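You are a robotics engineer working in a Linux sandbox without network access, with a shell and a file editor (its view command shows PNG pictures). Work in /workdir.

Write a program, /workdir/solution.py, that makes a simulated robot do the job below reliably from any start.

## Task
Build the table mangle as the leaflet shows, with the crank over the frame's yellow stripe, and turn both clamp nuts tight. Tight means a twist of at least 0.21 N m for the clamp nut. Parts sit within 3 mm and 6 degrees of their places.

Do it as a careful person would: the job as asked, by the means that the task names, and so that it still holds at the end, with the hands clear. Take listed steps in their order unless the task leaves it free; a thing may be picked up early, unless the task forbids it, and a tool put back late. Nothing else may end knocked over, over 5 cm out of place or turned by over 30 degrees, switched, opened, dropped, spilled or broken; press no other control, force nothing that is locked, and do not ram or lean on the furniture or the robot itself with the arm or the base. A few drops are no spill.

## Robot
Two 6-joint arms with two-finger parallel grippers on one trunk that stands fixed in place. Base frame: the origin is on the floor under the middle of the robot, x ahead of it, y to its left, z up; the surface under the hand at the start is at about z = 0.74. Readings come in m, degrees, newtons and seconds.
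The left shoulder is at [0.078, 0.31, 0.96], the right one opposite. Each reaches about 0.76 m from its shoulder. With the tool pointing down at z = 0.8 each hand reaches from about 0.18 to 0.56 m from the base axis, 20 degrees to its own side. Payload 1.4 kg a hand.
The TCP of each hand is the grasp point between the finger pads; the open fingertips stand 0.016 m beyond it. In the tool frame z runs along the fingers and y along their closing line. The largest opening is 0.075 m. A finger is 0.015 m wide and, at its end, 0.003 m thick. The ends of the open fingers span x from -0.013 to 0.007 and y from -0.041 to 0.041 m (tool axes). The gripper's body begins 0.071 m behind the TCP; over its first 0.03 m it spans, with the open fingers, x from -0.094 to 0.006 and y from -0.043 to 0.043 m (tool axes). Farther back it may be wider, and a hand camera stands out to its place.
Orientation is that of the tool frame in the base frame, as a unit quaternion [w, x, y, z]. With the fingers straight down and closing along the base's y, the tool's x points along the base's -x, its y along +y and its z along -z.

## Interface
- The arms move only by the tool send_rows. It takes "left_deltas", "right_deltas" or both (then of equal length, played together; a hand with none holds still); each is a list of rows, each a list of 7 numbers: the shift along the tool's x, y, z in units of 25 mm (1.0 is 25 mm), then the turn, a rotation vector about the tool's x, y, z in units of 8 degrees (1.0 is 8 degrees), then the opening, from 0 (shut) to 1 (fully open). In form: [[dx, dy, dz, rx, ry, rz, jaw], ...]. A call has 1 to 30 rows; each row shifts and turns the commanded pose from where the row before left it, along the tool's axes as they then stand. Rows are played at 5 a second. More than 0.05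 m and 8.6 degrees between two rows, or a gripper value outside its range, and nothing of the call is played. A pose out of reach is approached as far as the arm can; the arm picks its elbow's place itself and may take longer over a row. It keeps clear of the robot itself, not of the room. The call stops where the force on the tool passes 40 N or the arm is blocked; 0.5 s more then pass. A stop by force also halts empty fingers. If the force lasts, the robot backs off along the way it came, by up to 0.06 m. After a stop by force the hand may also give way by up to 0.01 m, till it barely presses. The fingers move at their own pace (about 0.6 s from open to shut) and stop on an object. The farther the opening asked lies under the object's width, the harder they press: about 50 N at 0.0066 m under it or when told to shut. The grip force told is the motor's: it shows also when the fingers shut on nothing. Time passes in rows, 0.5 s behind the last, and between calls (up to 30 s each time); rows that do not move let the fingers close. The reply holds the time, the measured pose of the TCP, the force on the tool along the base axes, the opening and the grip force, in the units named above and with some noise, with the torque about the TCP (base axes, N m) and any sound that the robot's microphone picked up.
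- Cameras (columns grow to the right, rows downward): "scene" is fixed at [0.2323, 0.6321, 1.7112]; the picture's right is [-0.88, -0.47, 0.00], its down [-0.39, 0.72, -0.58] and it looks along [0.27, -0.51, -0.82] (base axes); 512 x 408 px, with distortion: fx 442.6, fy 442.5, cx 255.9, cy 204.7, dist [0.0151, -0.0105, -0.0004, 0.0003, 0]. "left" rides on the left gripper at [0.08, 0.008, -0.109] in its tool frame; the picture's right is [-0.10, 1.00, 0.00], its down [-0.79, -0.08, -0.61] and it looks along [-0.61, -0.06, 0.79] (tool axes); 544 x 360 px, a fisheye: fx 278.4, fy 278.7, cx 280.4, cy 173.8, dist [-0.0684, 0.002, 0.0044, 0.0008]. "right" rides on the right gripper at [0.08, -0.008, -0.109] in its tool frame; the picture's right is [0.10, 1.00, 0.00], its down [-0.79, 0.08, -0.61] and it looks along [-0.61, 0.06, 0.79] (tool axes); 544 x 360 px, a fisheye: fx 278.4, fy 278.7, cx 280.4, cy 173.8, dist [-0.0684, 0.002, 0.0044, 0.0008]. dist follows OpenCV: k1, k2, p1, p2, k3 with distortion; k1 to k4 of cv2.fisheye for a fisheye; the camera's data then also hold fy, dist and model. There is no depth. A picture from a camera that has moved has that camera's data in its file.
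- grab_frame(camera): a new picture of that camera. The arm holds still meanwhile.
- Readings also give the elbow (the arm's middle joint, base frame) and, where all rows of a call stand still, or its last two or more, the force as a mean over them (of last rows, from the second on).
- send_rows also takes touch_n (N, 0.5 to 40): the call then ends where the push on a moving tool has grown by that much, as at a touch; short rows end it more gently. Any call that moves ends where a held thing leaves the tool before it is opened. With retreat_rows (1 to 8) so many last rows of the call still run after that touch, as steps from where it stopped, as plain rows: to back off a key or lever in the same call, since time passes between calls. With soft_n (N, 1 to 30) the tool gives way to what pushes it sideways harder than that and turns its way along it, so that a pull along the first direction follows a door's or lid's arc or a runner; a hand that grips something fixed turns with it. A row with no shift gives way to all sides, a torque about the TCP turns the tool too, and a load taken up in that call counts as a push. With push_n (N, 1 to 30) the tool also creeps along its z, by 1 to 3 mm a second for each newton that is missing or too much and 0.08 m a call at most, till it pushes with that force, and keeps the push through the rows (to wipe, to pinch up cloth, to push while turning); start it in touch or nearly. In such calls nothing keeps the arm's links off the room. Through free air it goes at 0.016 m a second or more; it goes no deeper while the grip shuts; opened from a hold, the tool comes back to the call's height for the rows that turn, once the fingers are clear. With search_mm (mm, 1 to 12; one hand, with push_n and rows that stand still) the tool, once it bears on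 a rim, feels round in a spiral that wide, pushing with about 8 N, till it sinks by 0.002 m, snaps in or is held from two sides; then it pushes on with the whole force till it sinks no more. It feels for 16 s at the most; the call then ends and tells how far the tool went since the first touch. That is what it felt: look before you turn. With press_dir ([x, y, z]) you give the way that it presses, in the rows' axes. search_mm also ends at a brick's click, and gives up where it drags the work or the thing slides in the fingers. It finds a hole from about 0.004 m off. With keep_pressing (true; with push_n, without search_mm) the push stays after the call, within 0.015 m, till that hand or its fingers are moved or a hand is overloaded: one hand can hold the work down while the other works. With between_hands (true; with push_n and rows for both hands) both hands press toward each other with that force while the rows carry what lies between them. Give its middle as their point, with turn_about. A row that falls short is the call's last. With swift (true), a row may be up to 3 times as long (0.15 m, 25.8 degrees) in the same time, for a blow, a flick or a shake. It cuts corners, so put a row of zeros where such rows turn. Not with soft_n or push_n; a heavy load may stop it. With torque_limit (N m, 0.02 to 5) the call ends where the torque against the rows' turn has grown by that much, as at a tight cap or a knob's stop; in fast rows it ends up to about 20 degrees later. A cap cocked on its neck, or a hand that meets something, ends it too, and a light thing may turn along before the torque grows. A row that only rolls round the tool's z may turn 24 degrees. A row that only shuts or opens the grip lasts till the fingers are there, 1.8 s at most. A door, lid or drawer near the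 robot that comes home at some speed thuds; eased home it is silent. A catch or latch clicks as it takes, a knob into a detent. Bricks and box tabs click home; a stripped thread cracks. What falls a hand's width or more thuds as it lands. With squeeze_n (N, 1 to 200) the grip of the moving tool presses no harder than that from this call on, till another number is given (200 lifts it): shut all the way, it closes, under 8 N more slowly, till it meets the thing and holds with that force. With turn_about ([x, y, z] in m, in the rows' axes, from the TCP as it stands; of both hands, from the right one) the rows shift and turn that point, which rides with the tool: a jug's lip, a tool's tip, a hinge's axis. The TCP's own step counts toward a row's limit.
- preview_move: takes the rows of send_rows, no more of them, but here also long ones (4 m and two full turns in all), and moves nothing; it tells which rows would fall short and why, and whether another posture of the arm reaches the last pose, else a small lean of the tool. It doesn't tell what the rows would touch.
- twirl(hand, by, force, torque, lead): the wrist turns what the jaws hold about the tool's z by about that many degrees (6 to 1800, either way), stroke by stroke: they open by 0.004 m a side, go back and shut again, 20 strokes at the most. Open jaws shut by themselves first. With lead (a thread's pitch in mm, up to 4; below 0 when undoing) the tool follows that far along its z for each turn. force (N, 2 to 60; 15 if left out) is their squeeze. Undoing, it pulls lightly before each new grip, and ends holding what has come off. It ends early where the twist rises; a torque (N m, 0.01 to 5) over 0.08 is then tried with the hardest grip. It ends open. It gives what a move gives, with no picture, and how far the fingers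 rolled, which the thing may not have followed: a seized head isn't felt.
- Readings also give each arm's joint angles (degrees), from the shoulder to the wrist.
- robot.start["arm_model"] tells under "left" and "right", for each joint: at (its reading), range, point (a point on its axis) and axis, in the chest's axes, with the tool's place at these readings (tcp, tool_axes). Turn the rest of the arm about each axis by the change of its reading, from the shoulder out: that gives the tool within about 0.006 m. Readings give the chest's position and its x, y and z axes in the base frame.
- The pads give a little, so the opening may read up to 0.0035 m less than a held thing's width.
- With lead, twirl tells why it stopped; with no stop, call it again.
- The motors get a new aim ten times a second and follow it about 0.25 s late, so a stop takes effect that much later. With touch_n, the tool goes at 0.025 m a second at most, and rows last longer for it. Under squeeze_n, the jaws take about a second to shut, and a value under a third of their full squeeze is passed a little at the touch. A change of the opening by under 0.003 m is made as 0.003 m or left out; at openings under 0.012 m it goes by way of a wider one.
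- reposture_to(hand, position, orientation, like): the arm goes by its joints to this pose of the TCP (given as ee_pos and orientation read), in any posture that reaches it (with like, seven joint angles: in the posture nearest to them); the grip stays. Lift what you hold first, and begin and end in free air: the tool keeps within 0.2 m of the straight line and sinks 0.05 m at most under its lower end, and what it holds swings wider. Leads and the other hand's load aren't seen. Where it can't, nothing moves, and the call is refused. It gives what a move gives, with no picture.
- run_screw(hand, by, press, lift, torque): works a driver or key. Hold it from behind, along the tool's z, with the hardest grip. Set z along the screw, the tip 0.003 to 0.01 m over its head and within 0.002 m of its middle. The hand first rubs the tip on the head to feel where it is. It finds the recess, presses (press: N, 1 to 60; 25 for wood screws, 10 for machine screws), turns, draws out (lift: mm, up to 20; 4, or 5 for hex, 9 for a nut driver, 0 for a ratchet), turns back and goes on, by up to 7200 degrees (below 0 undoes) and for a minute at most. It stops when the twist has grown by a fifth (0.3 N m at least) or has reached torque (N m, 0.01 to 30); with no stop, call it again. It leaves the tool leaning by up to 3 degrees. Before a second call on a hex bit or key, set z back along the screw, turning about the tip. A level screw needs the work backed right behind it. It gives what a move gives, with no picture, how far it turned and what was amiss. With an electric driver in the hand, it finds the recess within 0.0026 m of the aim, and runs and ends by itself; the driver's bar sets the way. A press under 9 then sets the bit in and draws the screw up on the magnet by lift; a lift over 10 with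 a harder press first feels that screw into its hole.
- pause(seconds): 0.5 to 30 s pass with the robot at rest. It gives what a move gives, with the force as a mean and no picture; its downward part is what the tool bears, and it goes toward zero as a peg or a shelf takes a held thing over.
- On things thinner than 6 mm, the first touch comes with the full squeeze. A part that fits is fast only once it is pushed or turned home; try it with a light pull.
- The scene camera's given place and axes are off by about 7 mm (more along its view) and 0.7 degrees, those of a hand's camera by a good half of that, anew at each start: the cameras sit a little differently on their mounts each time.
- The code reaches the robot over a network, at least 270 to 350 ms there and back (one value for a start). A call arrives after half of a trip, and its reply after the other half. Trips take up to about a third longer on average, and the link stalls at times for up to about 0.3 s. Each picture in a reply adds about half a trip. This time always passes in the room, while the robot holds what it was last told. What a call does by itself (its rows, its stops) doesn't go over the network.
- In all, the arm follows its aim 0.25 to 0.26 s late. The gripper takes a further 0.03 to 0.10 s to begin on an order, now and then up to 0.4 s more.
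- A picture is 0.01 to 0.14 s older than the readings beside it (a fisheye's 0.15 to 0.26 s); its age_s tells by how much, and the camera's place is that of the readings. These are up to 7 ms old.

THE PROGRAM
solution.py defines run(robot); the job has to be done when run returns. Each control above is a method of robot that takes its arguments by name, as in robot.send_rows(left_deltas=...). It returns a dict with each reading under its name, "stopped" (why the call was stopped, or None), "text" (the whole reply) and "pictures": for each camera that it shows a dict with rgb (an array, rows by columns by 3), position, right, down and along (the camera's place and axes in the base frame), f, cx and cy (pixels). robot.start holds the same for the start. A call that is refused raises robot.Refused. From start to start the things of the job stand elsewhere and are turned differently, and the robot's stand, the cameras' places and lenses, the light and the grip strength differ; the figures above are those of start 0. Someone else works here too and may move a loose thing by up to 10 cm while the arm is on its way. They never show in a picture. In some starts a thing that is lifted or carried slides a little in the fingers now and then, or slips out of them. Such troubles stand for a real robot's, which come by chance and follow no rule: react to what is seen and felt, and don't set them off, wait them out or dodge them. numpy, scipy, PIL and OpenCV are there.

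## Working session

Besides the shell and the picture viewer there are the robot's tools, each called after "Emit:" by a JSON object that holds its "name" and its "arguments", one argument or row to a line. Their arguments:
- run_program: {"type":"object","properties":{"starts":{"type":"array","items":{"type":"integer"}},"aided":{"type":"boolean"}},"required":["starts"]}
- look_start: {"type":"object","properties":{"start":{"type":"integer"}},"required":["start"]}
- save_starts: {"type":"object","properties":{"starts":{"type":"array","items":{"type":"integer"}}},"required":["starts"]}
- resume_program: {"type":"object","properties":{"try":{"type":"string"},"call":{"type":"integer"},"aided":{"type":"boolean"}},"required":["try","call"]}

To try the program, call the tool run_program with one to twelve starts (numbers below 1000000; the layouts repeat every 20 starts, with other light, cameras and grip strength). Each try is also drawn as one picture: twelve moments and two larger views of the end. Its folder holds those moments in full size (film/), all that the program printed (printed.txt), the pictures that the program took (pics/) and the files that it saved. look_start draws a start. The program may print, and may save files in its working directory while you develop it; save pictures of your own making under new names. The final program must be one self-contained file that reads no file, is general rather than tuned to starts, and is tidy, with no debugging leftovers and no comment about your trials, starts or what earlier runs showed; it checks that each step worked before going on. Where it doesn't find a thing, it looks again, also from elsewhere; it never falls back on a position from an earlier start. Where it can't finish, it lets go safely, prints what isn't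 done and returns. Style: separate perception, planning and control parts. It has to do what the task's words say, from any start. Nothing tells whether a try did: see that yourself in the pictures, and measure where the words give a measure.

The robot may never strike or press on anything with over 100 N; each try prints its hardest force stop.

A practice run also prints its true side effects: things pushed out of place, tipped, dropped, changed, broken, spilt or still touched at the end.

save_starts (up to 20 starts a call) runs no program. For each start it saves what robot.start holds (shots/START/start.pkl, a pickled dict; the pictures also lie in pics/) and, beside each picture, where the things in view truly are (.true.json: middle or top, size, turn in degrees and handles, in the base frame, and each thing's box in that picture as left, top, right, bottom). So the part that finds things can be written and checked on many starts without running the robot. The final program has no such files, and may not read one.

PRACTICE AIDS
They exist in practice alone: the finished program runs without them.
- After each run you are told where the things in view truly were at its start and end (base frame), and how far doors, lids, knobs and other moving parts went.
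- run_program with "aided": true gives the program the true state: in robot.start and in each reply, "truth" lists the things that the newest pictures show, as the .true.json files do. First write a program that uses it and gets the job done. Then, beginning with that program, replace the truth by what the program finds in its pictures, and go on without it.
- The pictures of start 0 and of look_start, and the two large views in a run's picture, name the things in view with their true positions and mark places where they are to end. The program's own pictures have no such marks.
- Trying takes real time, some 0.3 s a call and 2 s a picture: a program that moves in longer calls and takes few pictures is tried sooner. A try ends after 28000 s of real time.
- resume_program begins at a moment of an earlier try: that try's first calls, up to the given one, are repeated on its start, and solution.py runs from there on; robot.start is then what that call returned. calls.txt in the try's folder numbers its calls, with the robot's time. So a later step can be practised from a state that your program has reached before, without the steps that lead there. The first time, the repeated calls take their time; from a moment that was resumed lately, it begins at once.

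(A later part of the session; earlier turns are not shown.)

```bash
cd /workdir && cat src/d_shapes.py src/f_belief.py
```

```text
BOTH = (1, -1)
QUARTERS = tuple(itertools.product(BOTH, BOTH))


@functools.lru_cache(64)
def hand_shape(side, opening):
    """The gripper with its camera, in the tool's frame, at an opening in millimetres."""
    cuts = [(14.3, (5.7, -5.8), (0.3, 3.2)), (-7.4, (3.3, -22), (0.2, 8.5)),
            (-50, (6.2, -68), (4.6, 22.9)), (-70, (6.2, -94), (4.6, 25))]
    half, mirror, solids = opening / 2, SIDES[side], []
    for sign in BOTH:
        rings = [[(x, sign * (half + y), z) for x in xs for y in ys] for z, xs, ys in cuts]
        solids += [Solid(a + b, paint) for a, b, paint in zip(rings, rings[1:], ("finger", "finger", "bulk"))]
    camera = np.array(list(itertools.product((-11, 11), (-11, 11), (-20, 4)))) @ ry(-37.5).T
    solids += [box((-20, 6.2), (mirror * (half - 34.8), mirror * (half + 5)), (-72, -65.1), "finger"),
               box((-90, 0), (-47, 47), (-98, -71), "bulk"),
               rod(2, (-200, -98), 33, "bulk", (-44, 0), sides=8)]
    strut = box((-20, 80), (3 * mirror, 13 * mirror), (-120, -110), "bulk")
    return Shape(solids), Shape([Solid(camera + (80, 8 * mirror, -109), "bulk"), strut])


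UPPER_ARM_SHAPE = Shape([box((-20, 60), (-40, 40), (0, 300), "bulk")], spacing=8)
FOREARM_SHAPE = Shape([box((-20, 300), (-38, 38), (240, 360), "bulk")], spacing=8)
WRIST_SHAPE = Shape([rod(0, (235, 355), 31, "bulk", (0, 250), sides=8), box((265, 350), (-30, 30), (250, 300), "bulk")],
                    spacing=8)
TRUNK_SHAPE = Shape([box((-100, 166), (-500, 500), (600, 860), "bulk"),
                     *(box((0, 118), (side * 242, side * 358), (860, 1010), "bulk") for side in BOTH)], spacing=8)
UNSEEN = Shape([box((380, 800), (-700, 700), (740, 932), "bulk")], spacing=20)


def frame_shape():
    """The origin is on the table under the middle of the frame, and x points to the stripe."""
    solids = [box((-133.8, 133.8), (-74.2, 74.2), (4.6, 11.6), "green"),
              box((119.3, 133.6), (-68.7, 68.7), (11.6, 11.8), "yellow")]
    for end in BOTH:
        cheek = (end * 103.2, end * 116.7)
        solids += [box(cheek, (-29.6, 29.6), (11.6, 68), "green"),
                   rod(2, (167.8, 192), 2.8, "steel", (end * 110, end * 22), sides=12),
                   box((-98.8, 98.8), (end * 27.4, end * 30.4), (11.6, 17.3), "green"),
                   box((end * 96.5, end * 98.8), (-27.4, 27.4), (11.6, 17.3), "green")]
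        for side in BOTH:
            post = [(12.9, 68), (29.6, 68), (29.6, 167.8), (14.5, 167.8), (12.9, 161)]
            wing = [(29.6, 45.8), (77.2, 77.4), (77.2, 81.6), (29.6, 81.6)]
            solids += [plate(cheek, [(side * y, z) for y, z in outline], "green") for outline in (post, wing)]
            solids.append(rod(2, (81.6, 93.5), 2.3, "steel", (end * 110, side * 56.5), sides=12))
    return Shape(solids)


def roller_shape(paint, *extras):
    solids = [rod(0, (-93.6, 93.6), 20.1, paint, sides=24), *extras]
    for end in BOTH:
        solids += [rod(0, (end * 93.6, end * 102.2), (14.5, 12.6), "steel"),
                   rod(0, (end * 102.2, end * 119.8), 11.7, "brass")]
    return Shape(solids)


def block_shape():
    """The flanges lie on either side in y."""
    body = [(x * end, y, z) for end in BOTH for y in (-7.5, 7.5) for x, z in ((11.7, 0), (12.5, 1.8), (12.5, 17))]
    solids = [Solid(body, "white"), rod(2, (17, 25.3, 27), (3.3, 3.3, 2), "white", sides=12)]
    flange = [(12.8, 3.6), (12.8, 17), (7.5, 17), (7.5, 7), (9.3, 3.6)]
    return Shape(solids + [plate((-17.2, 17.2), [(side * y, z) for y, z in flange], "white") for side in BOTH])


SHORT_STYLES = ((15, 0, 0), (30, 0, 0), (0, 0, 0), (45, 0, 0), (-15, 0, 0), (-30, 0, 0))
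LEANING_STYLES = ((15, 0, -6), (0, 0, -5), (30, 0, -7), (-15, 0, -3), (45, 0, -7.5), (-30, 0, 0), (38, 0, -7.5), (-37, 0, 1))
LONG_STYLES = ((0, 3, 0), (10, 0, 0), (8, 18, 0), (20, 0, 0), (15, 32, 0), (30, 0, 0), (45, 0, 0), (45, -20, 0))


class Kind:
    """A sort of thing and how it is handled. The fingers close along its y.

    spin: the axis about which its turn doesn't matter; reversible: it may go in end for end;
    seats: where it belongs in the frame (mm); entry: the height at which it would catch;
    drop: how high over its seat it may be let go;
    ends: how far from its middle it has to fit; width, tip: its width between the fingers and the
    height of their tips; styles: the tool's tilts and shifts along x and z, the best first;
    level: the height of its origin over what it lies on; perches: how high that may be, give or take;
    paint, mark: its main paint, and the one that tells best whether and which way it is there.

    Each way in which a part may lie after a fall is a kind of its own. Its `proper` kind lists them in
    `lies`, and has the pose `within` there.
    """

    def __init__(self, name, shape, spin=None, reversible=True, seats=(), seat_turn=0, entry=0, drop=3, ends=0,
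                 width=0, tip=0, styles=SHORT_STYLES, squeeze=30, weight=0.0, level=0, perches=((0, 0.3),),
                 paint=None, mark=None):
        self.name, self.shape, self.spin, self.reversible = name, shape, spin, reversible
        self.seats = [pose(rz(seat_turn), np.array(seat) * MM) for seat in seats]
        self.entry, self.drop, self.ends = entry * MM, drop * MM, ends * MM
        self.width, self.tip, self.level = width * MM, tip * MM, level * MM
        self.styles, self.squeeze, self.weight = styles, squeeze, weight
        self.paint = PAINT.get(paint, shape.paints[0])
        self.mark = PAINT.get(mark, self.paint)
        self.small = shape.radius < 0.04
        self.perches = ((0, 0.3), (8, 4)) if self.small else perches
        self.proper, self.within, self.lies = self, np.eye(4), [self]

    def may_lie(self, angle, turn, width):
        """Adds the lie in which the part is turned about z and then tipped over about y."""
        R = ry(angle) @ rz(turn)
        corners = self.shape.corners @ R.T
        within = pose(R, -np.r_[(corners.min(0) + corners.max(0))[:2] / 2, corners[:, 2].min()])
        shape = Shape([Solid(apply(within, solid.points) / MM, list(PAINTS)[solid.paint]) for solid in self.shape.solids])
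        lie = Kind(self.name, shape, reversible=False, width=width, tip=shape.middle[2] / MM, styles=LEANING_STYLES,
                   squeeze=self.squeeze)
        lie.proper, lie.within = self, within
        self.lies.append(lie)


FRAME = Kind("frame", frame_shape(), reversible=False, perches=((0, 0.03),), mark="yellow")
PAN = Kind("drip pan",
           Shape([Solid([(a * x, b * y, z) for a, b in QUARTERS for x, y, z in ((92, 24.3, 0), (94, 26.3, 19.6))], "tin"),
                  box((-94.2, 94.2), (-26.5, 26.5), (19.7, 20), "rim"),
                  box((-91.6, 91.6), (-23.9, 23.9), (19.9, 20.05), "zinc")]),
           seats=[(0, 0, 12)], entry=17.5, ends=94, width=52, tip=9,
           styles=((0, -15, 0), (6, -8, 0), (-8, -11, 0), (15, 0, 0), (30, 0, 0), (45, 0, 0), (45, -30, 0),
                   (34, 62, 0), (42, 69, 0)),
           squeeze=20, weight=1.0, paint="zinc")
CRANK_ROLLER = Kind("crank roller",
                    roller_shape("cream", rod(0, (119.8, 132.7), 4.3, "steel", sides=12),
                                 box((132.7, 139), (-7, 7), (-55, 5), "steel"),
                                 rod(0, (139, 182.5), 8.8, "handle", (0, -50.4), sides=12)),
                    spin=0, reversible=False, seats=[(0, 0, 80)], entry=180, ends=110, width=40, tip=-12,
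                    styles=LONG_STYLES, squeeze=50, weight=3.0, level=20, perches=((4, 3),), mark="handle")
PRESSURE_ROLLER = Kind("pressure roller", roller_shape("grey"), spin=0, seats=[(0, 0, 120)], entry=180,
                       ends=110, width=40, tip=-12, styles=LONG_STYLES, squeeze=50, weight=3.0, level=20, perches=((4, 3),))
BLOCK = Kind("bearing block", block_shape(), seats=[(110, 0, 132), (-110, 0, 132)], seat_turn=90,
             entry=168, ends=15, width=26, tip=9)
SPRING = Kind("rubber spring", Shape([rod(2, (0, 17), 9, "red"), hole(4.5, 17), hole(4.5, 0)]), spin=2,
              seats=[(110, 0, 150), (-110, 0, 150)], entry=159, width=18, tip=6, squeeze=8)
BOARD = Kind("feed board",
             Shape([box((-122, 122), (-22, 22), (0.2, 8.8), "pine"), *(hole(3.8, 8.8, (end * 110, 0)) for end in BOTH)]),
             seats=[(0, 56.5, 82), (0, -56.5, 82)], entry=93.5, drop=8.5, ends=110, width=44, tip=2,
             styles=[(tilt, slide, depth) for depth in (-4, 0)
                     for tilt, slide in ((20, 0), (10, 0), (30, 0), (30, -20), (45, 0), (0, 0), (45, -30))],
             squeeze=45, weight=0.5, perches=((14, 0.7), (4, 5)), mark="hole")
BAR = Kind("top bar",
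           Shape([box((-125, 125), (-30, 30), (0, 7), "green"), box((-60, 60), (-6.8, 6.8), (7, 27.5), "green"),
                  *(hole(3.1, 7, (end * 110, end * 22)) for end in BOTH)]),
           seats=[(0, 0, 168)], entry=192, ends=110, width=14, tip=11,
           styles=LONG_STYLES, squeeze=50, weight=2.0, perches=((10, 6),))
NUT = Kind("clamp nut",
           Shape([rod(2, (0, 0.8, 14.1, 14.9), (13.1, 13.9, 13.9, 13.1), "black", sides=24),
                  rod(2, (14.8, 15), 4.8, "brass"), hole(2.9, 15)]),
           spin=2, seats=[(110, 22, 181.5), (-110, -22, 181.5)], entry=192, width=28.5, tip=3.5)
for part_kind, *way in ((BLOCK, 90, 90, 34), (BLOCK, 90, 0, 26), (BLOCK, 137, 90, 34), (BLOCK, 147, 0, 26),
                        (SPRING, 90, 0, 18), (NUT, 90, 0, 28.5)):
    part_kind.may_lie(*way)
NUT_HOME, NUT_PITCH = 175 * MM, 1 * MM
ROLLER_REST = Kind("roller rest",
                   Shape([box((-82, 82), (-63, 63), (0, 6), "brown"),
                          *(box((a * 60, a * 76), (b * y, b * (y + 6)), (6, 28), "brown")
                            for a, b in QUARTERS for y in (8, 56))]))
RACK = Kind("ribbed board",
            Shape([box((-90, 90), (-115, 115), (0, 6), "brown"),
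                   *(box((end * 66, end * 74), (-115, 115), (6, 14), "brown") for end in BOTH)]))
STEPS = (PAN, CRANK_ROLLER, PRESSURE_ROLLER, BLOCK, SPRING, BOARD, BAR, NUT)


# ======================================================================================
# Perception: one Kalman filter over the arms' errors and the poses of all things
# ======================================================================================

class Belief:
    """The joint covariance of its members, each of which has six unknowns."""

    SIZE = 6 * 28

    def __init__(self):
        self.cov = np.zeros((self.SIZE, self.SIZE))
        self.members = []

    def enrol(self, member, cov):
        at = slice(6 * len(self.members), 6 * len(self.members) + 6)
        self.members.append(member)
        self.cov[at, at] = cov
        return at

    @contextlib.contextmanager
    def on_trial(self):
        """What is learnt within is forgotten again."""
        cov, states = self.cov.copy(), [dict(vars(member)) for member in self.members]
        yield
        self.cov = cov
        for member, state in zip(self.members, states):
            vars(member).update(state)

    def rewrite(self, at, J, noise):
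        """The unknowns `at` become J times all unknowns, plus noise."""
        rows = J @ self.cov
        self.cov[at], self.cov[:, at] = rows, rows.T
        self.cov[at, at] = rows @ J.T + noise

    def learn(self, camera, thing, fit):
        """Takes in a fit of the thing in a picture of that camera."""
        damp = np.linalg.inv(np.eye(6) + fit.curvature @ spread(0.15, 0.07))
        H, g, total = damp @ fit.curvature, damp @ fit.slope, np.zeros(self.SIZE)
        for _ in range(3):
            T, J = thing.seen_from(camera)
            gain = self.cov @ J.T @ np.linalg.inv(np.eye(6) + H @ J @ self.cov @ J.T)
            step = gain @ (g - H @ (unscrew(inv(fit.T) @ T) - J @ total)) - total
            total += step
            for member in self.members:
                member.nudge(step[member.at])
        self.cov -= gain @ H @ J @ self.cov
        self.cov = (self.cov + self.cov.T) / 2


class Joints:
    """An arm's joint readings q, and the offsets by which the true angles differ from them."""

    def __init__(self, belief, side):
        self.side, self.q, self.offsets = side, JOINT_REST.copy(), np.zeros(6)
        self.at = belief.enrol(self, np.diag(np.radians([1.2, 0.8, 0.9, 4, 2, 3]) ** 2))
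        self.stand = Body(belief, None, np.eye(4), np.zeros((6, 6)))
        # Over the middle of the work the readings are right in place, though not in turn.
        middle = pose(DOWN, (0.4, 0.3 * SIDES[side], 0.95))
        J, A = np.zeros((6, Belief.SIZE)), adjoint(pose(None, middle[:3, 3]))
        J[:3, self.at] = -joint_twists(side, inverse(side, middle), middle[:3, 3])[:3]
        belief.rewrite(self.stand.at, J, A @ spread(np.array([5, 3, 3]), np.array([0.3, 0.8, 0.1])) @ A.T)

    def nudge(self, x):
        self.offsets = self.offsets + np.degrees(x)

    def pose(self, q=None):
        return self.stand.T @ forward(self.side, (self.q if q is None else q) + self.offsets)

    def sway(self):
        J = self.stand.sway()
        J[:, self.at] = adjoint(self.stand.T) @ joint_twists(self.side, self.q + self.offsets)
        return J


class Body:
    """Something with an uncertain pose T on its parent (None for the robot's base)."""

    def __init__(self, belief, parent, T, cov):
        self.belief, self.parent, self.T = belief, parent, T
        self.at = belief.enrol(self, cov)

    def nudge(self, x):
        self.T = self.T @ screw(x)

    def pose(self):
        return self.parent.pose() @ self.T if self.parent else self.T

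    def sway(self):
        """How the body moves in the base frame with each unknown."""
        J = self.parent.sway() if self.parent else np.zeros((6, Belief.SIZE))
        J[:, self.at] = adjoint(self.pose())
        return J

    def seen_from(self, other):
        """The pose in the other's frame, and how it moves (in own axes) with each unknown."""
        T = self.pose()
        if other is None:
            return T, adjoint(inv(T)) @ self.sway()
        return inv(other.pose()) @ T, adjoint(inv(T)) @ (self.sway() - other.sway())

    def doubt(self, other):
        J = self.seen_from(other)[1]
        return J @ self.belief.cov @ J.T

    def put(self, parent, T, cov):
        """Forgets what was known: the body is at about T on this parent."""
        self.parent, self.T = parent, T
        self.belief.rewrite(self.at, np.zeros((6, Belief.SIZE)), cov)

    def hand_over(self, parent, noise, keep=np.eye(6)):
        """The body stays where it is but rides on a new parent; `keep` picks what is still known."""
        self.T, J = self.seen_from(parent)
        self.parent = parent
        self.belief.rewrite(self.at, keep @ J, noise)

    def loosen(self, noise):
        self.belief.cov[self.at, self.at] += noise


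class Rig:
    """Where one hand and its camera truly are, given the arm's readings."""

    PLAY = spread(1.0, 0.2)

    def __init__(self, belief, side, reading):
        self.side = side
        self.joints = Joints(belief, side)
        self.hand = Body(belief, self.joints, np.eye(4), self.PLAY)
        self.mount = inv(self.tool_reading(reading)) @ Picture(reading["pictures"][side]).T
        self.camera = Body(belief, self.hand, self.mount, spread(np.array([2.5, 2.5, 4.5]), 0.3))
        self.read(reading)

    def tool_reading(self, reading):
        w, *xyz = reading[self.side + "_orientation"]
        return pose(Rotation.from_quat([*xyz, w]).as_matrix(), reading[self.side + "_ee_pos"])

    def read(self, reading):
        self.opening = reading[self.side + "_finger_gap"]
        self.follow(self.tool_reading(reading))

    def follow(self, T):
        """Takes the tool's pose as read. The play of the links changes as the arm moves."""
        distance, angle = gap(forward(self.side, self.joints.q), T)
        q = inverse(self.side, T)
        self.joints.q = self.joints.q if q is None else q
        if distance > 0.5 * MM or angle > 0.3:
            keep = math.exp(-(distance + 2 * MM * angle + 3 * MM) / 0.2)
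            J = np.zeros((6, Belief.SIZE))
            J[:, self.hand.at] = keep * np.eye(6)
            self.hand.T = screw(keep * unscrew(self.hand.T))
            self.hand.belief.rewrite(self.hand.at, J, (1 - keep ** 2) * self.PLAY)

    def tool_at(self, q):
        return self.joints.pose(q) @ self.hand.T

    def joints_for(self, T):
        """The readings at which the tool truly is at T, or None."""
        q = inverse(self.side, inv(self.joints.stand.T) @ T @ inv(self.hand.T))
        return None if q is None else q - self.joints.offsets

    @property
    def shape(self):
        return hand_shape(self.side, round(self.opening / MM * 2) / 2)[0]


class Thing(Body):
    """A thing of the job. It rides on the base, on a hand, or on the frame once it is fitted.

    tried: the arms and holds used on it; not_at: lies and poses at which the fingers closed on nothing;
    stiff: a nut that a light grip doesn't turn."""

    def __init__(self, belief, kind):
        super().__init__(belief, None, np.eye(4), np.zeros((6, 6)))
        self.kind, self.seat, self.lost, self.stiff, self.tight = kind, None, True, False, False
        self.tried, self.not_at, self.fell_from = [], [], None

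    @property
    def body(self):
        return self.kind.shape, self.pose()


def lying(kind, T, millimetres, degrees):
    """The covariance of a thing's pose where it lies on something level."""
    tilt = 0.3 * degrees if kind is BAR else 0.02 if kind is FRAME else 0.3
    cov = spread(np.array([millimetres, millimetres, 0.1 if kind is FRAME else 0.4 if kind.small else 1.5]),
                 np.array([tilt, tilt, degrees]))
    if kind is CRANK_ROLLER:
        cov[3:, 3:] += np.outer(T[:3, 0], T[:3, 0]) * np.radians(degrees) ** 2
    return in_own_axes(kind, T[:3, :3].T, cov)


def somewhere_near(kind, slack):
    """The covariance of the first guess at a pose, with that slack (mm) in its height."""
    along, across, turn = {FRAME: (12, 12, 4), RACK: (12, 12, 3), ROLLER_REST: (12, 12, 3)}.get(
        kind, (4, 4, 8) if kind.small else (7, 4, 2))
    tilt = 0.3 if kind.small else 0.6 * slack
    return in_own_axes(kind, np.eye(3), spread(np.array([along, across, slack]),
                                               np.array([8 if kind is CRANK_ROLLER else tilt, tilt, turn])))


def in_own_axes(kind, R, cov):
    """Turns a covariance by R, and leaves out a turn that doesn't show."""
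    A = adjoint(pose(R))
    if kind.spin is not None and kind is not CRANK_ROLLER:
        A[3 + kind.spin] = 0
    return A @ cov @ A.T
```

```bash
cd /workdir && cat src/e_vision.py src/g1_ground.py
```

```text
# ======================================================================================
# Perception: pictures, and fitting shapes to their edges
# ======================================================================================

TONE_AXES = np.array([[0.22, 0.22, 0.22], [1.3, -1.3, 0.0], [0.5, 0.5, -1.0]], "f4")


def tones(rgb):
    """Log brightness and two log colour ratios, so that shade hardly counts."""
    return np.log(np.asarray(rgb, "f4") + 14) @ TONE_AXES.T


PAINT_TONES = tones(list(PAINTS.values()))


class Picture:
    """A picture, its lens, and the pose T of its camera as far as that is known."""

    def __init__(self, data):
        self.rgb = np.asarray(data["rgb"], "f4")
        self.focus = np.array([data["f"], data.get("fy", data["f"])])
        self.centre = np.array([data["cx"], data["cy"]])
        self.dist = np.asarray(data.get("dist", np.zeros(5)), float)
        self.fisheye = data.get("model") == "fisheye"
        axes = np.c_[data["right"], data["down"], data["along"]]
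        self.T = pose(Rotation.from_matrix(axes).as_matrix(), data["position"])
        self.size = np.array(self.rgb.shape[1::-1])
        self.tone = tones(cv2.GaussianBlur(self.rgb, (0, 0), 0.7))
        self.own = []
        self.slope_maps = {}

    def project(self, X):
        """Pixels of points given in the camera's frame."""
        k = self.dist
        if self.fisheye:
            r = np.maximum(np.hypot(X[..., 0], X[..., 1]), 1e-9)
            t = np.minimum(np.arctan2(r, X[..., 2]), 1.6)
            s = t * t
            flat = X[..., :2] * (t * (1 + s * (k[0] + s * (k[1] + s * (k[2] + s * k[3])))) / r)[..., None]
        else:
            flat = X[..., :2] / np.maximum(X[..., 2:], 1e-3)
            x, y = flat[..., 0], flat[..., 1]
            s = np.minimum(x * x + y * y, 1.5)
            lean = np.stack([2 * k[2] * x * y + k[3] * (s + 2 * x * x),
                             k[2] * (s + 2 * y * y) + 2 * k[3] * x * y], -1)
            flat = flat * (1 + s * (k[0] + s * (k[1] + s * k[4])))[..., None] + lean
        return flat * self.focus + self.centre

    def rays(self, pixels):
        """Unit rays through pixels, in the camera's frame."""
        flat = (np.asarray(pixels, float) - self.centre) / self.focus
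        guess = flat
        for _ in range(4):
            if self.fisheye:
                t = np.linalg.norm(guess, axis=-1, keepdims=True)
                ray = np.concatenate([guess * np.sinc(t / np.pi), np.cos(t)], -1)
            else:
                ray = unit(np.concatenate([guess, np.ones_like(guess[..., :1])], -1))
            guess = guess + flat - (self.project(ray) - self.centre) / self.focus
        return ray

    def inside(self, pixels, margin=3):
        within = np.all((pixels > margin) & (pixels < self.size - 1 - margin), -1)
        if self.fisheye:
            within &= np.linalg.norm(pixels - self.centre, axis=-1) < 0.96 * self.focus[0] - margin
        return within

    def slopes(self, blur):
        """Slopes of tone along the rows and the columns, scaled so that blur doesn't lessen them."""
        if blur not in self.slope_maps:
            soft = cv2.GaussianBlur(self.tone, (0, 0), blur)
            self.slope_maps[blur] = [cv2.Sobel(soft, -1, dx, 1 - dx) * blur / 10 for dx in (1, 0)]
        return self.slope_maps[blur]

    @staticmethod
    def sample(image, pixels):
        return cv2.remap(image, pixels.astype("f4"), None, cv2.INTER_LINEAR,
                         borderMode=cv2.BORDER_REPLICATE)


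def cast(things, rays):
    """Inverse depth, paint and normal that rays meet among things (shape, pose in the camera)."""
    nearness = np.zeros(len(rays))
    paint, normal = np.full(len(rays), PAINT["table"]), np.zeros((len(rays), 3))
    for shape, T in things:
        middle = apply(T, shape.middle)
        reach = np.sqrt(max(middle @ middle - shape.radius ** 2, 0))
        near = np.flatnonzero(rays @ middle > (reach if reach else -1))
        if len(near):
            w, p, n = shape.cast(inv(T)[:3, 3], rays[near] @ T[:3, :3])
            closer = w > nearness[near]
            at = near[closer]
            nearness[at], paint[at], normal[at] = w[closer], p[closer], n[closer] @ T[:3, :3].T
    return nearness, paint, normal


class Outline:
    """The points on a shape's edges that a picture should show, and what lies on either side."""

    def __init__(self, picture, shape, T, others, every=3.0):
        X = apply(T, shape.points)
        facing = [np.sum((n @ T[:3, :3].T) * X, 1) < 0 for n in (shape.left, shape.right)]
        shows = np.where(shape.rounded, facing[0] ^ facing[1], facing[0] | facing[1])
        index = np.flatnonzero(shows & shape.sharp)
        pixels = picture.project(X[index])
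        step = picture.project(X[index] + shape.steps[index] @ T[:3, :3].T) - pixels
        length = np.linalg.norm(step, axis=1)
        run = np.floor(np.cumsum(np.minimum(length, every)) / every)
        keep = (np.diff(run, prepend=-1) > 0) & picture.inside(pixels)
        index, pixels = index[keep], pixels[keep]
        across = unit(step[keep])[:, ::-1] * [1, -1]
        depth = np.linalg.norm(X[index], axis=1)
        rays = np.vstack([unit(X[index]), picture.rays(np.vstack([pixels - across, pixels + across]))])
        near, paint, normal = (np.split(a, 3) for a in cast([(shape, T), *others], rays))
        same = paint[1] == paint[2]
        flush = same & (np.sum(normal[1] * normal[2], 1) > 0.9)
        dark = (paint[1] >= PAINT["finger"]) & (paint[2] >= PAINT["finger"])
        keep = (near[0] * (depth - 0.6 * MM) < 1) & ~flush & ~dark
        for other in (o for o in others if any(o is own for own in picture.own)):
            for side in (-4, 4):
                keep &= cast([other], picture.rays(pixels + side * across))[0] * depth < 1
        self.points, self.pixels = shape.points[index[keep]], pixels[keep]
        self.across, self.crease = across[keep], same[keep]
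        self.scale = picture.focus[0] * MM / depth[keep]
        self.outward = np.clip((near[1] - near[2]) * depth * 40, -1, 1)[keep]
        self.paints = np.c_[paint[1], paint[2]][keep]
        self.change = PAINT_TONES[self.paints[:, 1]] - PAINT_TONES[self.paints[:, 0]]
        telling = np.all(np.sort(self.paints) == (PAINT["pine"], PAINT["hole"]), axis=1)
        self.weight = np.where(self.crease, 0.3, np.where(telling, 4.0, 1.0))

    def __len__(self):
        return len(self.points)

    def strength(self, slope):
        """How much (0 to 1) slopes of tone, an array per point, look like the expected edges."""
        size = np.linalg.norm(self.change, axis=1)
        agreed = np.maximum(np.einsum("nkc,nc->nk", slope, unit(self.change)), 0)
        plain = np.linalg.norm(slope, axis=2)
        trust = np.clip(size / 0.25, 0, 0.85)[:, None]
        value = trust * agreed + (1 - trust) * plain
        return value ** 2 / (value ** 2 + (0.015 + 0.05 * np.minimum(size, 0.8))[:, None] ** 2), value

    def measure(self, picture, reach):
        """Offsets (px) and strengths of the likely edges across each point."""
        offsets = np.arange(-reach - 1, reach + 1.01, 0.5)
        line = self.pixels[:, None] + offsets[:, None] * self.across[:, None]
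        side = self.across[:, None, ::-1] * [1, -1]
        colour = sum(picture.sample(picture.rgb, line + k * side) for k in (-1.2, 0, 1.2)) / 3
        slope = gaussian_filter1d(colour, 1.3, axis=1, order=1, mode="nearest") * 2
        level = gaussian_filter1d(colour, 5.0, axis=1, mode="nearest") + 14
        strength, value = self.strength((slope / level) @ TONE_AXES.T)
        # Blur mixes light, not grey values, so an edge lies a little toward its bright side.
        value *= level.mean(2) * (gaussian_filter1d(colour.mean(2), 1.3, axis=1, mode="nearest") + 14) ** 0.6
        before, here, after = value[:, :-2], value[:, 1:-1], value[:, 2:]
        peak = (here > before) & (here >= after) & picture.inside(line[:, 1:-1], 1)
        fine = 0.25 * (before - after) / np.minimum(before - 2 * here + after, -1e-9)
        rank = np.argsort(-np.where(peak, strength[:, 1:-1], -1), axis=1)[:, :5]
        self.offsets = np.take_along_axis(offsets[1:-1] + np.clip(fine, -0.25, 0.25), rank, 1)
        self.found = np.take_along_axis(strength[:, 1:-1] * peak, rank, 1)

    def match(self, picture, T, slack):
        """Misses (px) and weights of the best edge at each point, with the shape at T."""
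        moved = np.sum((picture.project(apply(T, self.points)) - self.pixels) * self.across, 1)
        miss = self.offsets - moved[:, None]
        fit = self.found / (1 + (miss / np.hypot(slack, 0.25 * self.scale)[:, None]) ** 2) ** 2
        best = fit.argmax(1)[:, None]
        return np.take_along_axis(miss, best, 1)[:, 0], np.take_along_axis(fit, best, 1)[:, 0]

    def flow(self, picture, T):
        """How each point's pixel moves with a small motion of the shape: n x 2 x 6."""
        X = apply(T, self.points)
        by_shift = np.stack([picture.project(X + 1e-5 * axis) - picture.project(X)
                             for axis in T[:3, :3].T], -1) / 1e-5
        return np.concatenate([by_shift, np.cross(self.points[:, None], by_shift)], -1)

    def rate(self, picture, T, motions, blur):
        """How well the picture bears out each of many small motions of the shape."""
        turned = Rotation.from_rotvec(motions[:, 3:]).as_matrix()
        shifted = Rotation.from_rotvec(motions[:, 3:] / 2).apply(motions[:, :3])
        X = apply(T, np.tensordot(self.points, turned, (1, 2)) + shifted).astype("f4")
        pixels = picture.project(X)
        slope = sum(picture.sample(image, pixels) * self.across[:, k, None, None].astype("f4")
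                    for k, image in enumerate(picture.slopes(blur)))
        strength = np.where(picture.inside(pixels), self.strength(slope)[0], 0.15)
        return self.weight @ strength / self.weight.sum()


def rough_fit(picture, shape, T, cov, others):
    """Searches the poses that the covariance allows, from coarse to fine."""
    root = np.linalg.cholesky(cov + 1e-12 * np.eye(6))
    random = np.random.default_rng(0)
    outline = Outline(picture, shape, T, others, every=max(2.5, min(12, 12 * shape.radius / T[2, 3])))
    if len(outline) < 8:
        return np.zeros(6)
    flow = outline.flow(picture, T) @ root
    sizes, axes = np.linalg.eigh(np.einsum("nai,naj->ij", flow, flow) / len(flow))
    sizes = np.sqrt(np.maximum(sizes, 1e-9))
    best, width = np.zeros((1, 6)), 1.3 * sizes
    while width.max() > 1.5:
        blur = next((b for b in (1.2, 2.5) if np.prod(np.maximum(2 * width / b, 1)) < 1500), 5.0)
        count = int(np.clip(6 * np.prod(np.maximum(2 * width / blur, 1)), 100, 2000))
        tries = best[random.integers(len(best), size=count)]
        tries = np.vstack([best, tries + random.normal(size=(count, 6)) * width / sizes * (width > 0.7)])
        rating = outline.rate(picture, T, tries @ (root @ axes).T, blur) - 0.004 * np.sum(tries ** 2, 1)
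        best = tries[np.argsort(-rating)[:6]]
        width = np.minimum(width, min(width.max() / 2, 1.2 * blur))
    return root @ axes @ best[0]


class Fit:
    """A shape fitted to a picture: its pose T in the camera, the share `score` of its edges that
    are borne out, and the curvature and slope of their likelihood over small motions."""

    def __init__(self, picture, shape, T, cov, others):
        stiffness = np.linalg.inv(cov + 1e-12 * np.eye(6))
        self.motion = rough_fit(picture, shape, T, cov, others)
        self.score = self.count = self.surprise = 0
        for reach, slack in ((6, 2.5), (4, 1.4), (3, 0.9)):
            self.T = T @ screw(self.motion)
            outline = Outline(picture, shape, self.T, others, every=2.5)
            if len(outline) < 10:
                self.score = 0
                return
            outline.measure(picture, reach)
            J = np.einsum("na,nai->ni", outline.across, outline.flow(picture, self.T))
            for _ in range(4):
                miss, weight = outline.match(picture, self.T, slack)
                self.score = weight @ outline.weight / outline.weight.sum()
                self.weigh(np.c_[J, outline.outward, outline.outward * outline.scale], miss,
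                           weight * outline.weight / (0.25 + 0.25 * outline.scale ** 2))
                self.motion += np.linalg.solve(self.curvature + stiffness, self.slope - stiffness @ self.motion)
                before, self.T = self.T, T @ screw(self.motion)
        # Long edges fit wherever a part lies along them, so its ends have to be borne out as well.
        lengthwise = outline.weight * (J[:, 0] * MM / outline.scale) ** 2
        self.score = min(self.score, (2.5 * weight @ lengthwise + 1.5 * self.score) / (lengthwise.sum() + 1.5))
        self.T, self.outline, self.count = before, outline, outline.weight.sum()
        self.surprise = np.sqrt(self.motion @ stiffness @ self.motion)

    def weigh(self, J, miss, weight):
        """Sums up the edges; the outline may be a little swollen or shrunk, in pixels and in truth."""
        H, g = J.T @ (J * weight[:, None]), J.T @ (weight * miss)
        share = H[:6, 6:] @ np.linalg.inv(H[6:, 6:] + np.eye(2) / 0.2 ** 2)
        self.curvature, self.slope = H[:6, :6] - share @ H[6:, :6], g[:6] - share @ g[6:]


# ======================================================================================
# Perception: the table as the pictures of a survey show it from above
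# ======================================================================================

class Ground:
    """Maps, in cells on the plane of the table, of where the table is and where tall things stand."""

    CELL, CORNER, CELLS = 0.0025, np.array([0.1, -0.8]), (320, 640)

    def __init__(self, table, tall):
        self.table, self.bare = table, table & ~tall
        self.tall_distance = self.distances(~tall)

    @classmethod
    def places(cls, height):
        x, y = (np.indices(cls.CELLS) + 0.5) * cls.CELL + cls.CORNER[:, None, None]
        return np.dstack([x, y, np.full_like(x, TABLE + height)]).astype("f4")

    @classmethod
    def distances(cls, free):
        return cv2.distanceTransform(free.astype("u1"), cv2.DIST_L2, 5) * cls.CELL

    @classmethod
    def lookup(cls, image, points):
        cells = np.clip(((points[..., :2] - cls.CORNER) / cls.CELL).astype(int), 0, np.array(cls.CELLS) - 1)
        return image[cells[..., 0], cells[..., 1]]

    @classmethod
    def relief(cls, bodies):
        """How high the bodies reach over each cell, or 0."""
        heights = np.zeros(cls.CELLS, "f4")
        solids = [apply(T, solid.points) for shape, T in bodies for solid in shape.solids]
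        for points in sorted(solids, key=lambda points: points[:, 2].max()):
            cells = (points[:, :2] - cls.CORNER) / cls.CELL
            cv2.fillConvexPoly(heights, cv2.convexHull(cells[:, ::-1].astype("i4")), points[:, 2].max())
        return heights

    @classmethod
    def footprint(cls, bodies):
        return cls.relief(bodies) > 0

    def spare(self, bodies):
        """How far each cell is from the bodies and from the end of the bare table."""
        return self.distances(self.bare & ~self.footprint(bodies))

    def from_tall(self, points):
        return self.lookup(self.tall_distance, points[points[:, 2] < TABLE + 0.3]).min(initial=1.0)


def edge_field(image, floor):
    """The direction of edges as a doubled angle, so that their sign doesn't count."""
    dx, dy = (np.atleast_3d(cv2.Sobel(image, -1, d, 1 - d)) / 8 for d in (1, 0))
    field = np.dstack([np.sum(dx * dx - dy * dy, 2), np.sum(2 * dx * dy, 2)])
    return field / (np.sum(dx * dx + dy * dy, 2) + floor ** 2)[..., None]


def likeness(contrast, paint):
    """How much (0 to 1) a contrast with the table looks like that of a paint."""
    expected = PAINT_TONES[paint] - PAINT_TONES[PAINT["table"]]
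    along, size = np.maximum(contrast @ unit(expected), 0), np.sum(contrast ** 2, -1)
    if paint in (PAINT["pine"], PAINT["table"]):
        return np.clip(1 + contrast[..., 0] / 0.15, 0, 1.3)
    if paint == PAINT["hole"]:
        return np.clip(-contrast[..., 0] / 0.4, -0.2, 2)
    return (along ** 2 / (size + (0.2 * np.linalg.norm(expected) + 0.02) ** 2)) ** 3


class View:
    """A picture of a survey: how it differs from bare wood, and which of it is of use."""

    COARSE = 4

    def __init__(self, picture):
        self.picture = picture
        pixels = (np.dstack(np.meshgrid(*(np.arange(n // self.COARSE) for n in picture.size))) + 0.5) * self.COARSE
        self.rays, self.inside = picture.rays(pixels), picture.inside(pixels)
        self.cover(picture.own)
        coarse = cv2.resize(picture.tone, self.inside.shape[::-1], interpolation=cv2.INTER_AREA)
        weight = self.clear * woodenness(coarse)
        self.hue = np.percentile(coarse[weight >= weight.max() / 2], 60, axis=0)[1:]
        for _ in range(3):
            sums = cv2.GaussianBlur(np.dstack([coarse * weight[..., None], weight]), (0, 0), 9)
            wood = (sums[..., :3] + 1e-4 * np.median(coarse, (0, 1))) / (sums[..., 3:] + 1e-4)
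            weight = self.clear * woodenness(coarse) * np.exp(-np.sum((coarse - wood) ** 2, 2) / 0.15 ** 2)
        self.contrast = picture.tone - cv2.resize(wood, picture.size)

    def cover(self, bodies):
        nearness, self.paints = (a.reshape(self.inside.shape) for a in cast(bodies, self.rays.reshape(-1, 3))[:2])
        self.nearness = nearness.astype("f4")
        self.clear = cv2.erode((self.inside & (nearness == 0)).astype("f4"), np.ones((3, 3)))

    def novelty(self, paint):
        """How much more each coarse pixel looks like the paint than like what is known to be there."""
        contrast = cv2.resize(self.contrast, self.inside.shape[::-1], interpolation=cv2.INTER_AREA)
        known = sum(likeness(contrast, other) * (self.paints == other) for other in np.unique(self.paints))
        return (likeness(contrast, paint) - known).astype("f4")

    def agreement(self, kind, T, others):
        """How much the telling paint of a kind, at T in the camera, stands out there; 0 if it is hidden."""
        ratings = [0.0]
        for solid in (solid for solid in kind.shape.solids if solid.paint == kind.mark):
            middle = solid.points.mean(0)
            inner, outer = (solid.points + middle) / 2, solid.points + 5 * MM * unit(solid.points - middle)
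            rays = unit(apply(T, np.vstack([inner, outer])))
            nearness, paints, _ = cast([(kind.shape, T)], rays)
            pixels = self.picture.project(rays)
            shows = (nearness >= cast(others, rays)[0]) & self.picture.inside(pixels)
            alike = likeness(self.picture.sample(self.contrast, pixels[None])[0], kind.mark)
            on, off = alike[shows & (paints == kind.mark)], alike[shows & (paints != kind.mark)]
            if len(on) > 1 and len(off) > 1:
                ratings.append(on.mean() - off.mean() - 0.15)
        return sum(ratings) / max(len(ratings) - 1, 1)

    def sample(self, coarse, pixels):
        return self.picture.sample(coarse, pixels / self.COARSE - 0.5)

    def look_up(self, points, by_depth=False):
        """The pixels of points, given by rows and columns, and how well each is seen.

        What is covered spoils the points before it too, unless this goes by depth."""
        X = apply(inv(self.picture.T).astype("f4"), points)
        pixels, distance = self.picture.project(X), np.linalg.norm(X, axis=-1)
        clear = self.sample(self.nearness, pixels) * (distance - 5 * MM) < 1 if by_depth else self.sample(self.clear, pixels)
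        return pixels, self.picture.inside(pixels) * clear * 0.01 / distance ** 4


def woodenness(tone, hue=(0.22, 0.42), tolerance=(0.26, 0.24)):
    """How much (0 to 1) a tone looks like the table's, which strong light may bleach."""
    alike = np.exp(-np.sum(((tone[..., 1:] - hue) / tolerance) ** 4, -1))
    return np.maximum(alike, np.clip((tone[..., 0] - 3.58) / 0.05, 0, 1)).astype("f4")


def from_above(views, height, features):
    """The mean over the views of `features(view, pixels)` at each cell of a level plane."""
    total, weights, places = 0, 0, Ground.places(height)
    for view in views:
        pixels, weight = view.look_up(places)
        total, weights = total + features(view, pixels) * weight[..., None], weights + weight
    return (total / (weights[..., None] + 0.003)).astype("f4")


def brink(tone, wood):
    """The first row of the table: behind the last sharp, straight step in tone, or else where the wood begins."""
    steps = np.percentile(np.linalg.norm(tone[4:] - tone[:-4], axis=2), 28, axis=1)
    if steps.max() > 0.15:
        return np.flatnonzero(steps > max(0.15, 0.6 * steps.max()))[-1] + 3
    share = wood.mean(1)
    return np.argmin(np.r_[0, np.cumsum(share - 0.4 * share.max())]) + 2


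def table_cells(tone, wood):
    """The cells inside the near, the right and the left edge of the table."""
    near, table = brink(tone[:160, 120:-120], wood[:160]), np.zeros(Ground.CELLS, bool)
    strips = [image[near:near + 160].swapaxes(0, 1) for image in (tone, wood)]
    right, left = (brink(*(strip[::way][:200] for strip in strips)) for way in (1, -1))
    table[near:-2, right:-left] = True
    return table


def map_ground(views, known, front):
    """Maps the table. What isn't wood on it, nor known, behind the line `front` stands tall."""
    def features(view, pixels):
        tone = view.picture.sample(view.picture.tone, pixels)
        wood = woodenness(tone, view.hue, (0.2, 0.33 * view.hue[1]))
        return np.dstack([wood, 1 - wood, tone])

    means, covered = from_above(views, 0, features), Ground.footprint(known)
    wood, strange = np.moveaxis(means[..., :2] > 0.45, 2, 0)
    table = table_cells(means[..., 2:] / (means[..., :2].sum(2, keepdims=True) + 1e-6), wood | covered)
    unknown = Ground.distances(~covered) > 0.03
    strange &= table & unknown & (Ground.places(0)[..., 0] > front)
    tall = cv2.morphologyEx(strange.astype("u1"), cv2.MORPH_OPEN, np.ones((17, 17)))
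    tall = cv2.morphologyEx(tall, cv2.MORPH_CLOSE, np.ones((41, 41)))
    for contour in cv2.findContours(tall, cv2.RETR_EXTERNAL, cv2.CHAIN_APPROX_SIMPLE)[0]:
        cv2.fillConvexPoly(tall, cv2.convexHull(contour), 1)
    return Ground(table, (tall > 0) & unknown)


def stencils(kind, yaws, paints):
    """For each yaw, weights round the middle of a kind, seen from above, for its paints and its edges."""
    half = int(kind.shape.radius / Ground.CELL) + 6
    size = (2 * half + 1,) * 2
    cells = np.dstack([*(np.indices(size) - half) * Ground.CELL, np.full(size, -3.0)])
    nearness, painted, _ = (a.reshape(*size, -1)[..., 0] for a in kind.shape.cast(3 * UP, cells.reshape(-1, 3) / 3))
    layers = [np.where(nearness > 0, np.minimum(3.01 - 1 / np.maximum(nearness, 0.1), 0.03), 0)]
    for paint, width in zip(paints, (12 * MM, 6 * MM)):
        body = (painted == paint) & (nearness > 0)
        ring = ~body & (Ground.distances(~body) < width)
        layers.append(body / body.sum() - ring / ring.sum())
    for yaw in yaws:
        turned = cv2.warpAffine(np.dstack(layers).astype("f4"), cv2.getRotationMatrix2D((half, half), float(yaw), 1), size)
        edges = edge_field(cv2.GaussianBlur(turned[..., 0], (0, 0), 1.0), 1.5 * MM)
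        yield np.dstack([turned[..., 1:], edges / np.sum(edges ** 2)])


def likely_places(views, kind, perch, table, allowed, yaws, count):
    """Ratings and poses at which the views show the colour and outline of a kind, the best first."""
    paints = [kind.paint] + [kind.mark] * (kind is BOARD)

    def features(view, pixels):
        contrast = view.picture.sample(view.contrast, pixels)
        return np.dstack([*(likeness(contrast, paint) for paint in paints), edge_field(contrast, 0.03)])

    maps = from_above(views, perch + (kind.level or min(kind.shape.high[2], 0.012)), features)
    maps *= Ground.distances(table)[..., None] > 8 * MM
    ratings = [sum(cv2.filter2D(maps[..., k], -1, weights[..., k]) for k in range(maps.shape[2]))
               for weights in stencils(kind, yaws, paints)]
    rating, yaw = np.max(ratings, 0) * allowed, yaws[np.argmax(ratings, 0)]
    places, found = Ground.places(perch + kind.level), []
    for _ in range(count):
        cell = np.unravel_index(rating.argmax(), rating.shape)
        T = pose(rz(yaw[cell]), places[cell])
        found.append((rating[cell], T))
        rating[np.all(np.abs(apply(inv(T), places)[..., :2]) < np.maximum(0.2 * kind.shape.high[:2], 0.016), -1)] = 0
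    return found


def ways_to_lie(kind, T):
    """The poses that a thing may have at a likely place."""
    rolls = (74, -74) if kind is CRANK_ROLLER else (0,)
    flips = range(0, 360, 360 if kind.reversible else 180 if kind is kind.proper else 30)
    return [T @ pose(rz(flip) @ rx(roll)) for flip in flips for roll in rolls]


def fallen_poses(views, kind, T, known, count):
    """Poses for a part that fell from T and lies, level or not, on whatever was below."""
    relief, random = np.maximum(Ground.relief(known), TABLE), np.random.default_rng(0)
    body = next(solid for solid in kind.shape.solids if solid.paint == kind.paint).points
    spots = random.uniform(body.min(0), body.max(0), (150, 3))
    novelties, best = [view.novelty(kind.paint) for view in views], np.array([[*T[:2, 3], heading(T), 0, 0]])
    for width in np.outer([1, 0.5, 0.3, 0.2, 0.12, 0.08], [0.04, 0.04, 25, 10, 70 if kind is CRANK_ROLLER else 18]):
        tries = best[random.integers(len(best), size=2000)] + random.normal(size=(2000, 5)) * width
        turns = Rotation.from_euler("ZYX", tries[:, 2:], True).as_matrix()
        places = np.c_[tries[:, :2], np.zeros(len(tries))]
        points = kind.shape.probes @ turns.transpose(0, 2, 1) + places[:, None]
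        places[:, 2] = (Ground.lookup(relief, points) - points[..., 2]).max(1)
        points, explained = spots @ turns.transpose(0, 2, 1) + places[:, None], 0
        for view, novelty in zip(views, novelties):
            pixels, weight = view.look_up(points, by_depth=True)
            spread_out = pixels - pixels.mean(1, keepdims=True)
            area = np.sqrt(np.abs(np.linalg.det(spread_out.transpose(0, 2, 1) @ spread_out)))
            explained = explained + area * np.mean((weight > 0) * view.sample(novelty, pixels), 1)
        order = np.argsort(-explained / np.abs(explained).max() + 2 * places[:, 2])
        best = tries[order[:60]]
    poses = []
    for k in order[:300]:
        T = pose(turns[k], places[k])
        poses += [T] if all(np.any(np.greater(gap(T, other), (0.006, 6))) for other in poses) else []
    return poses[:count]
```

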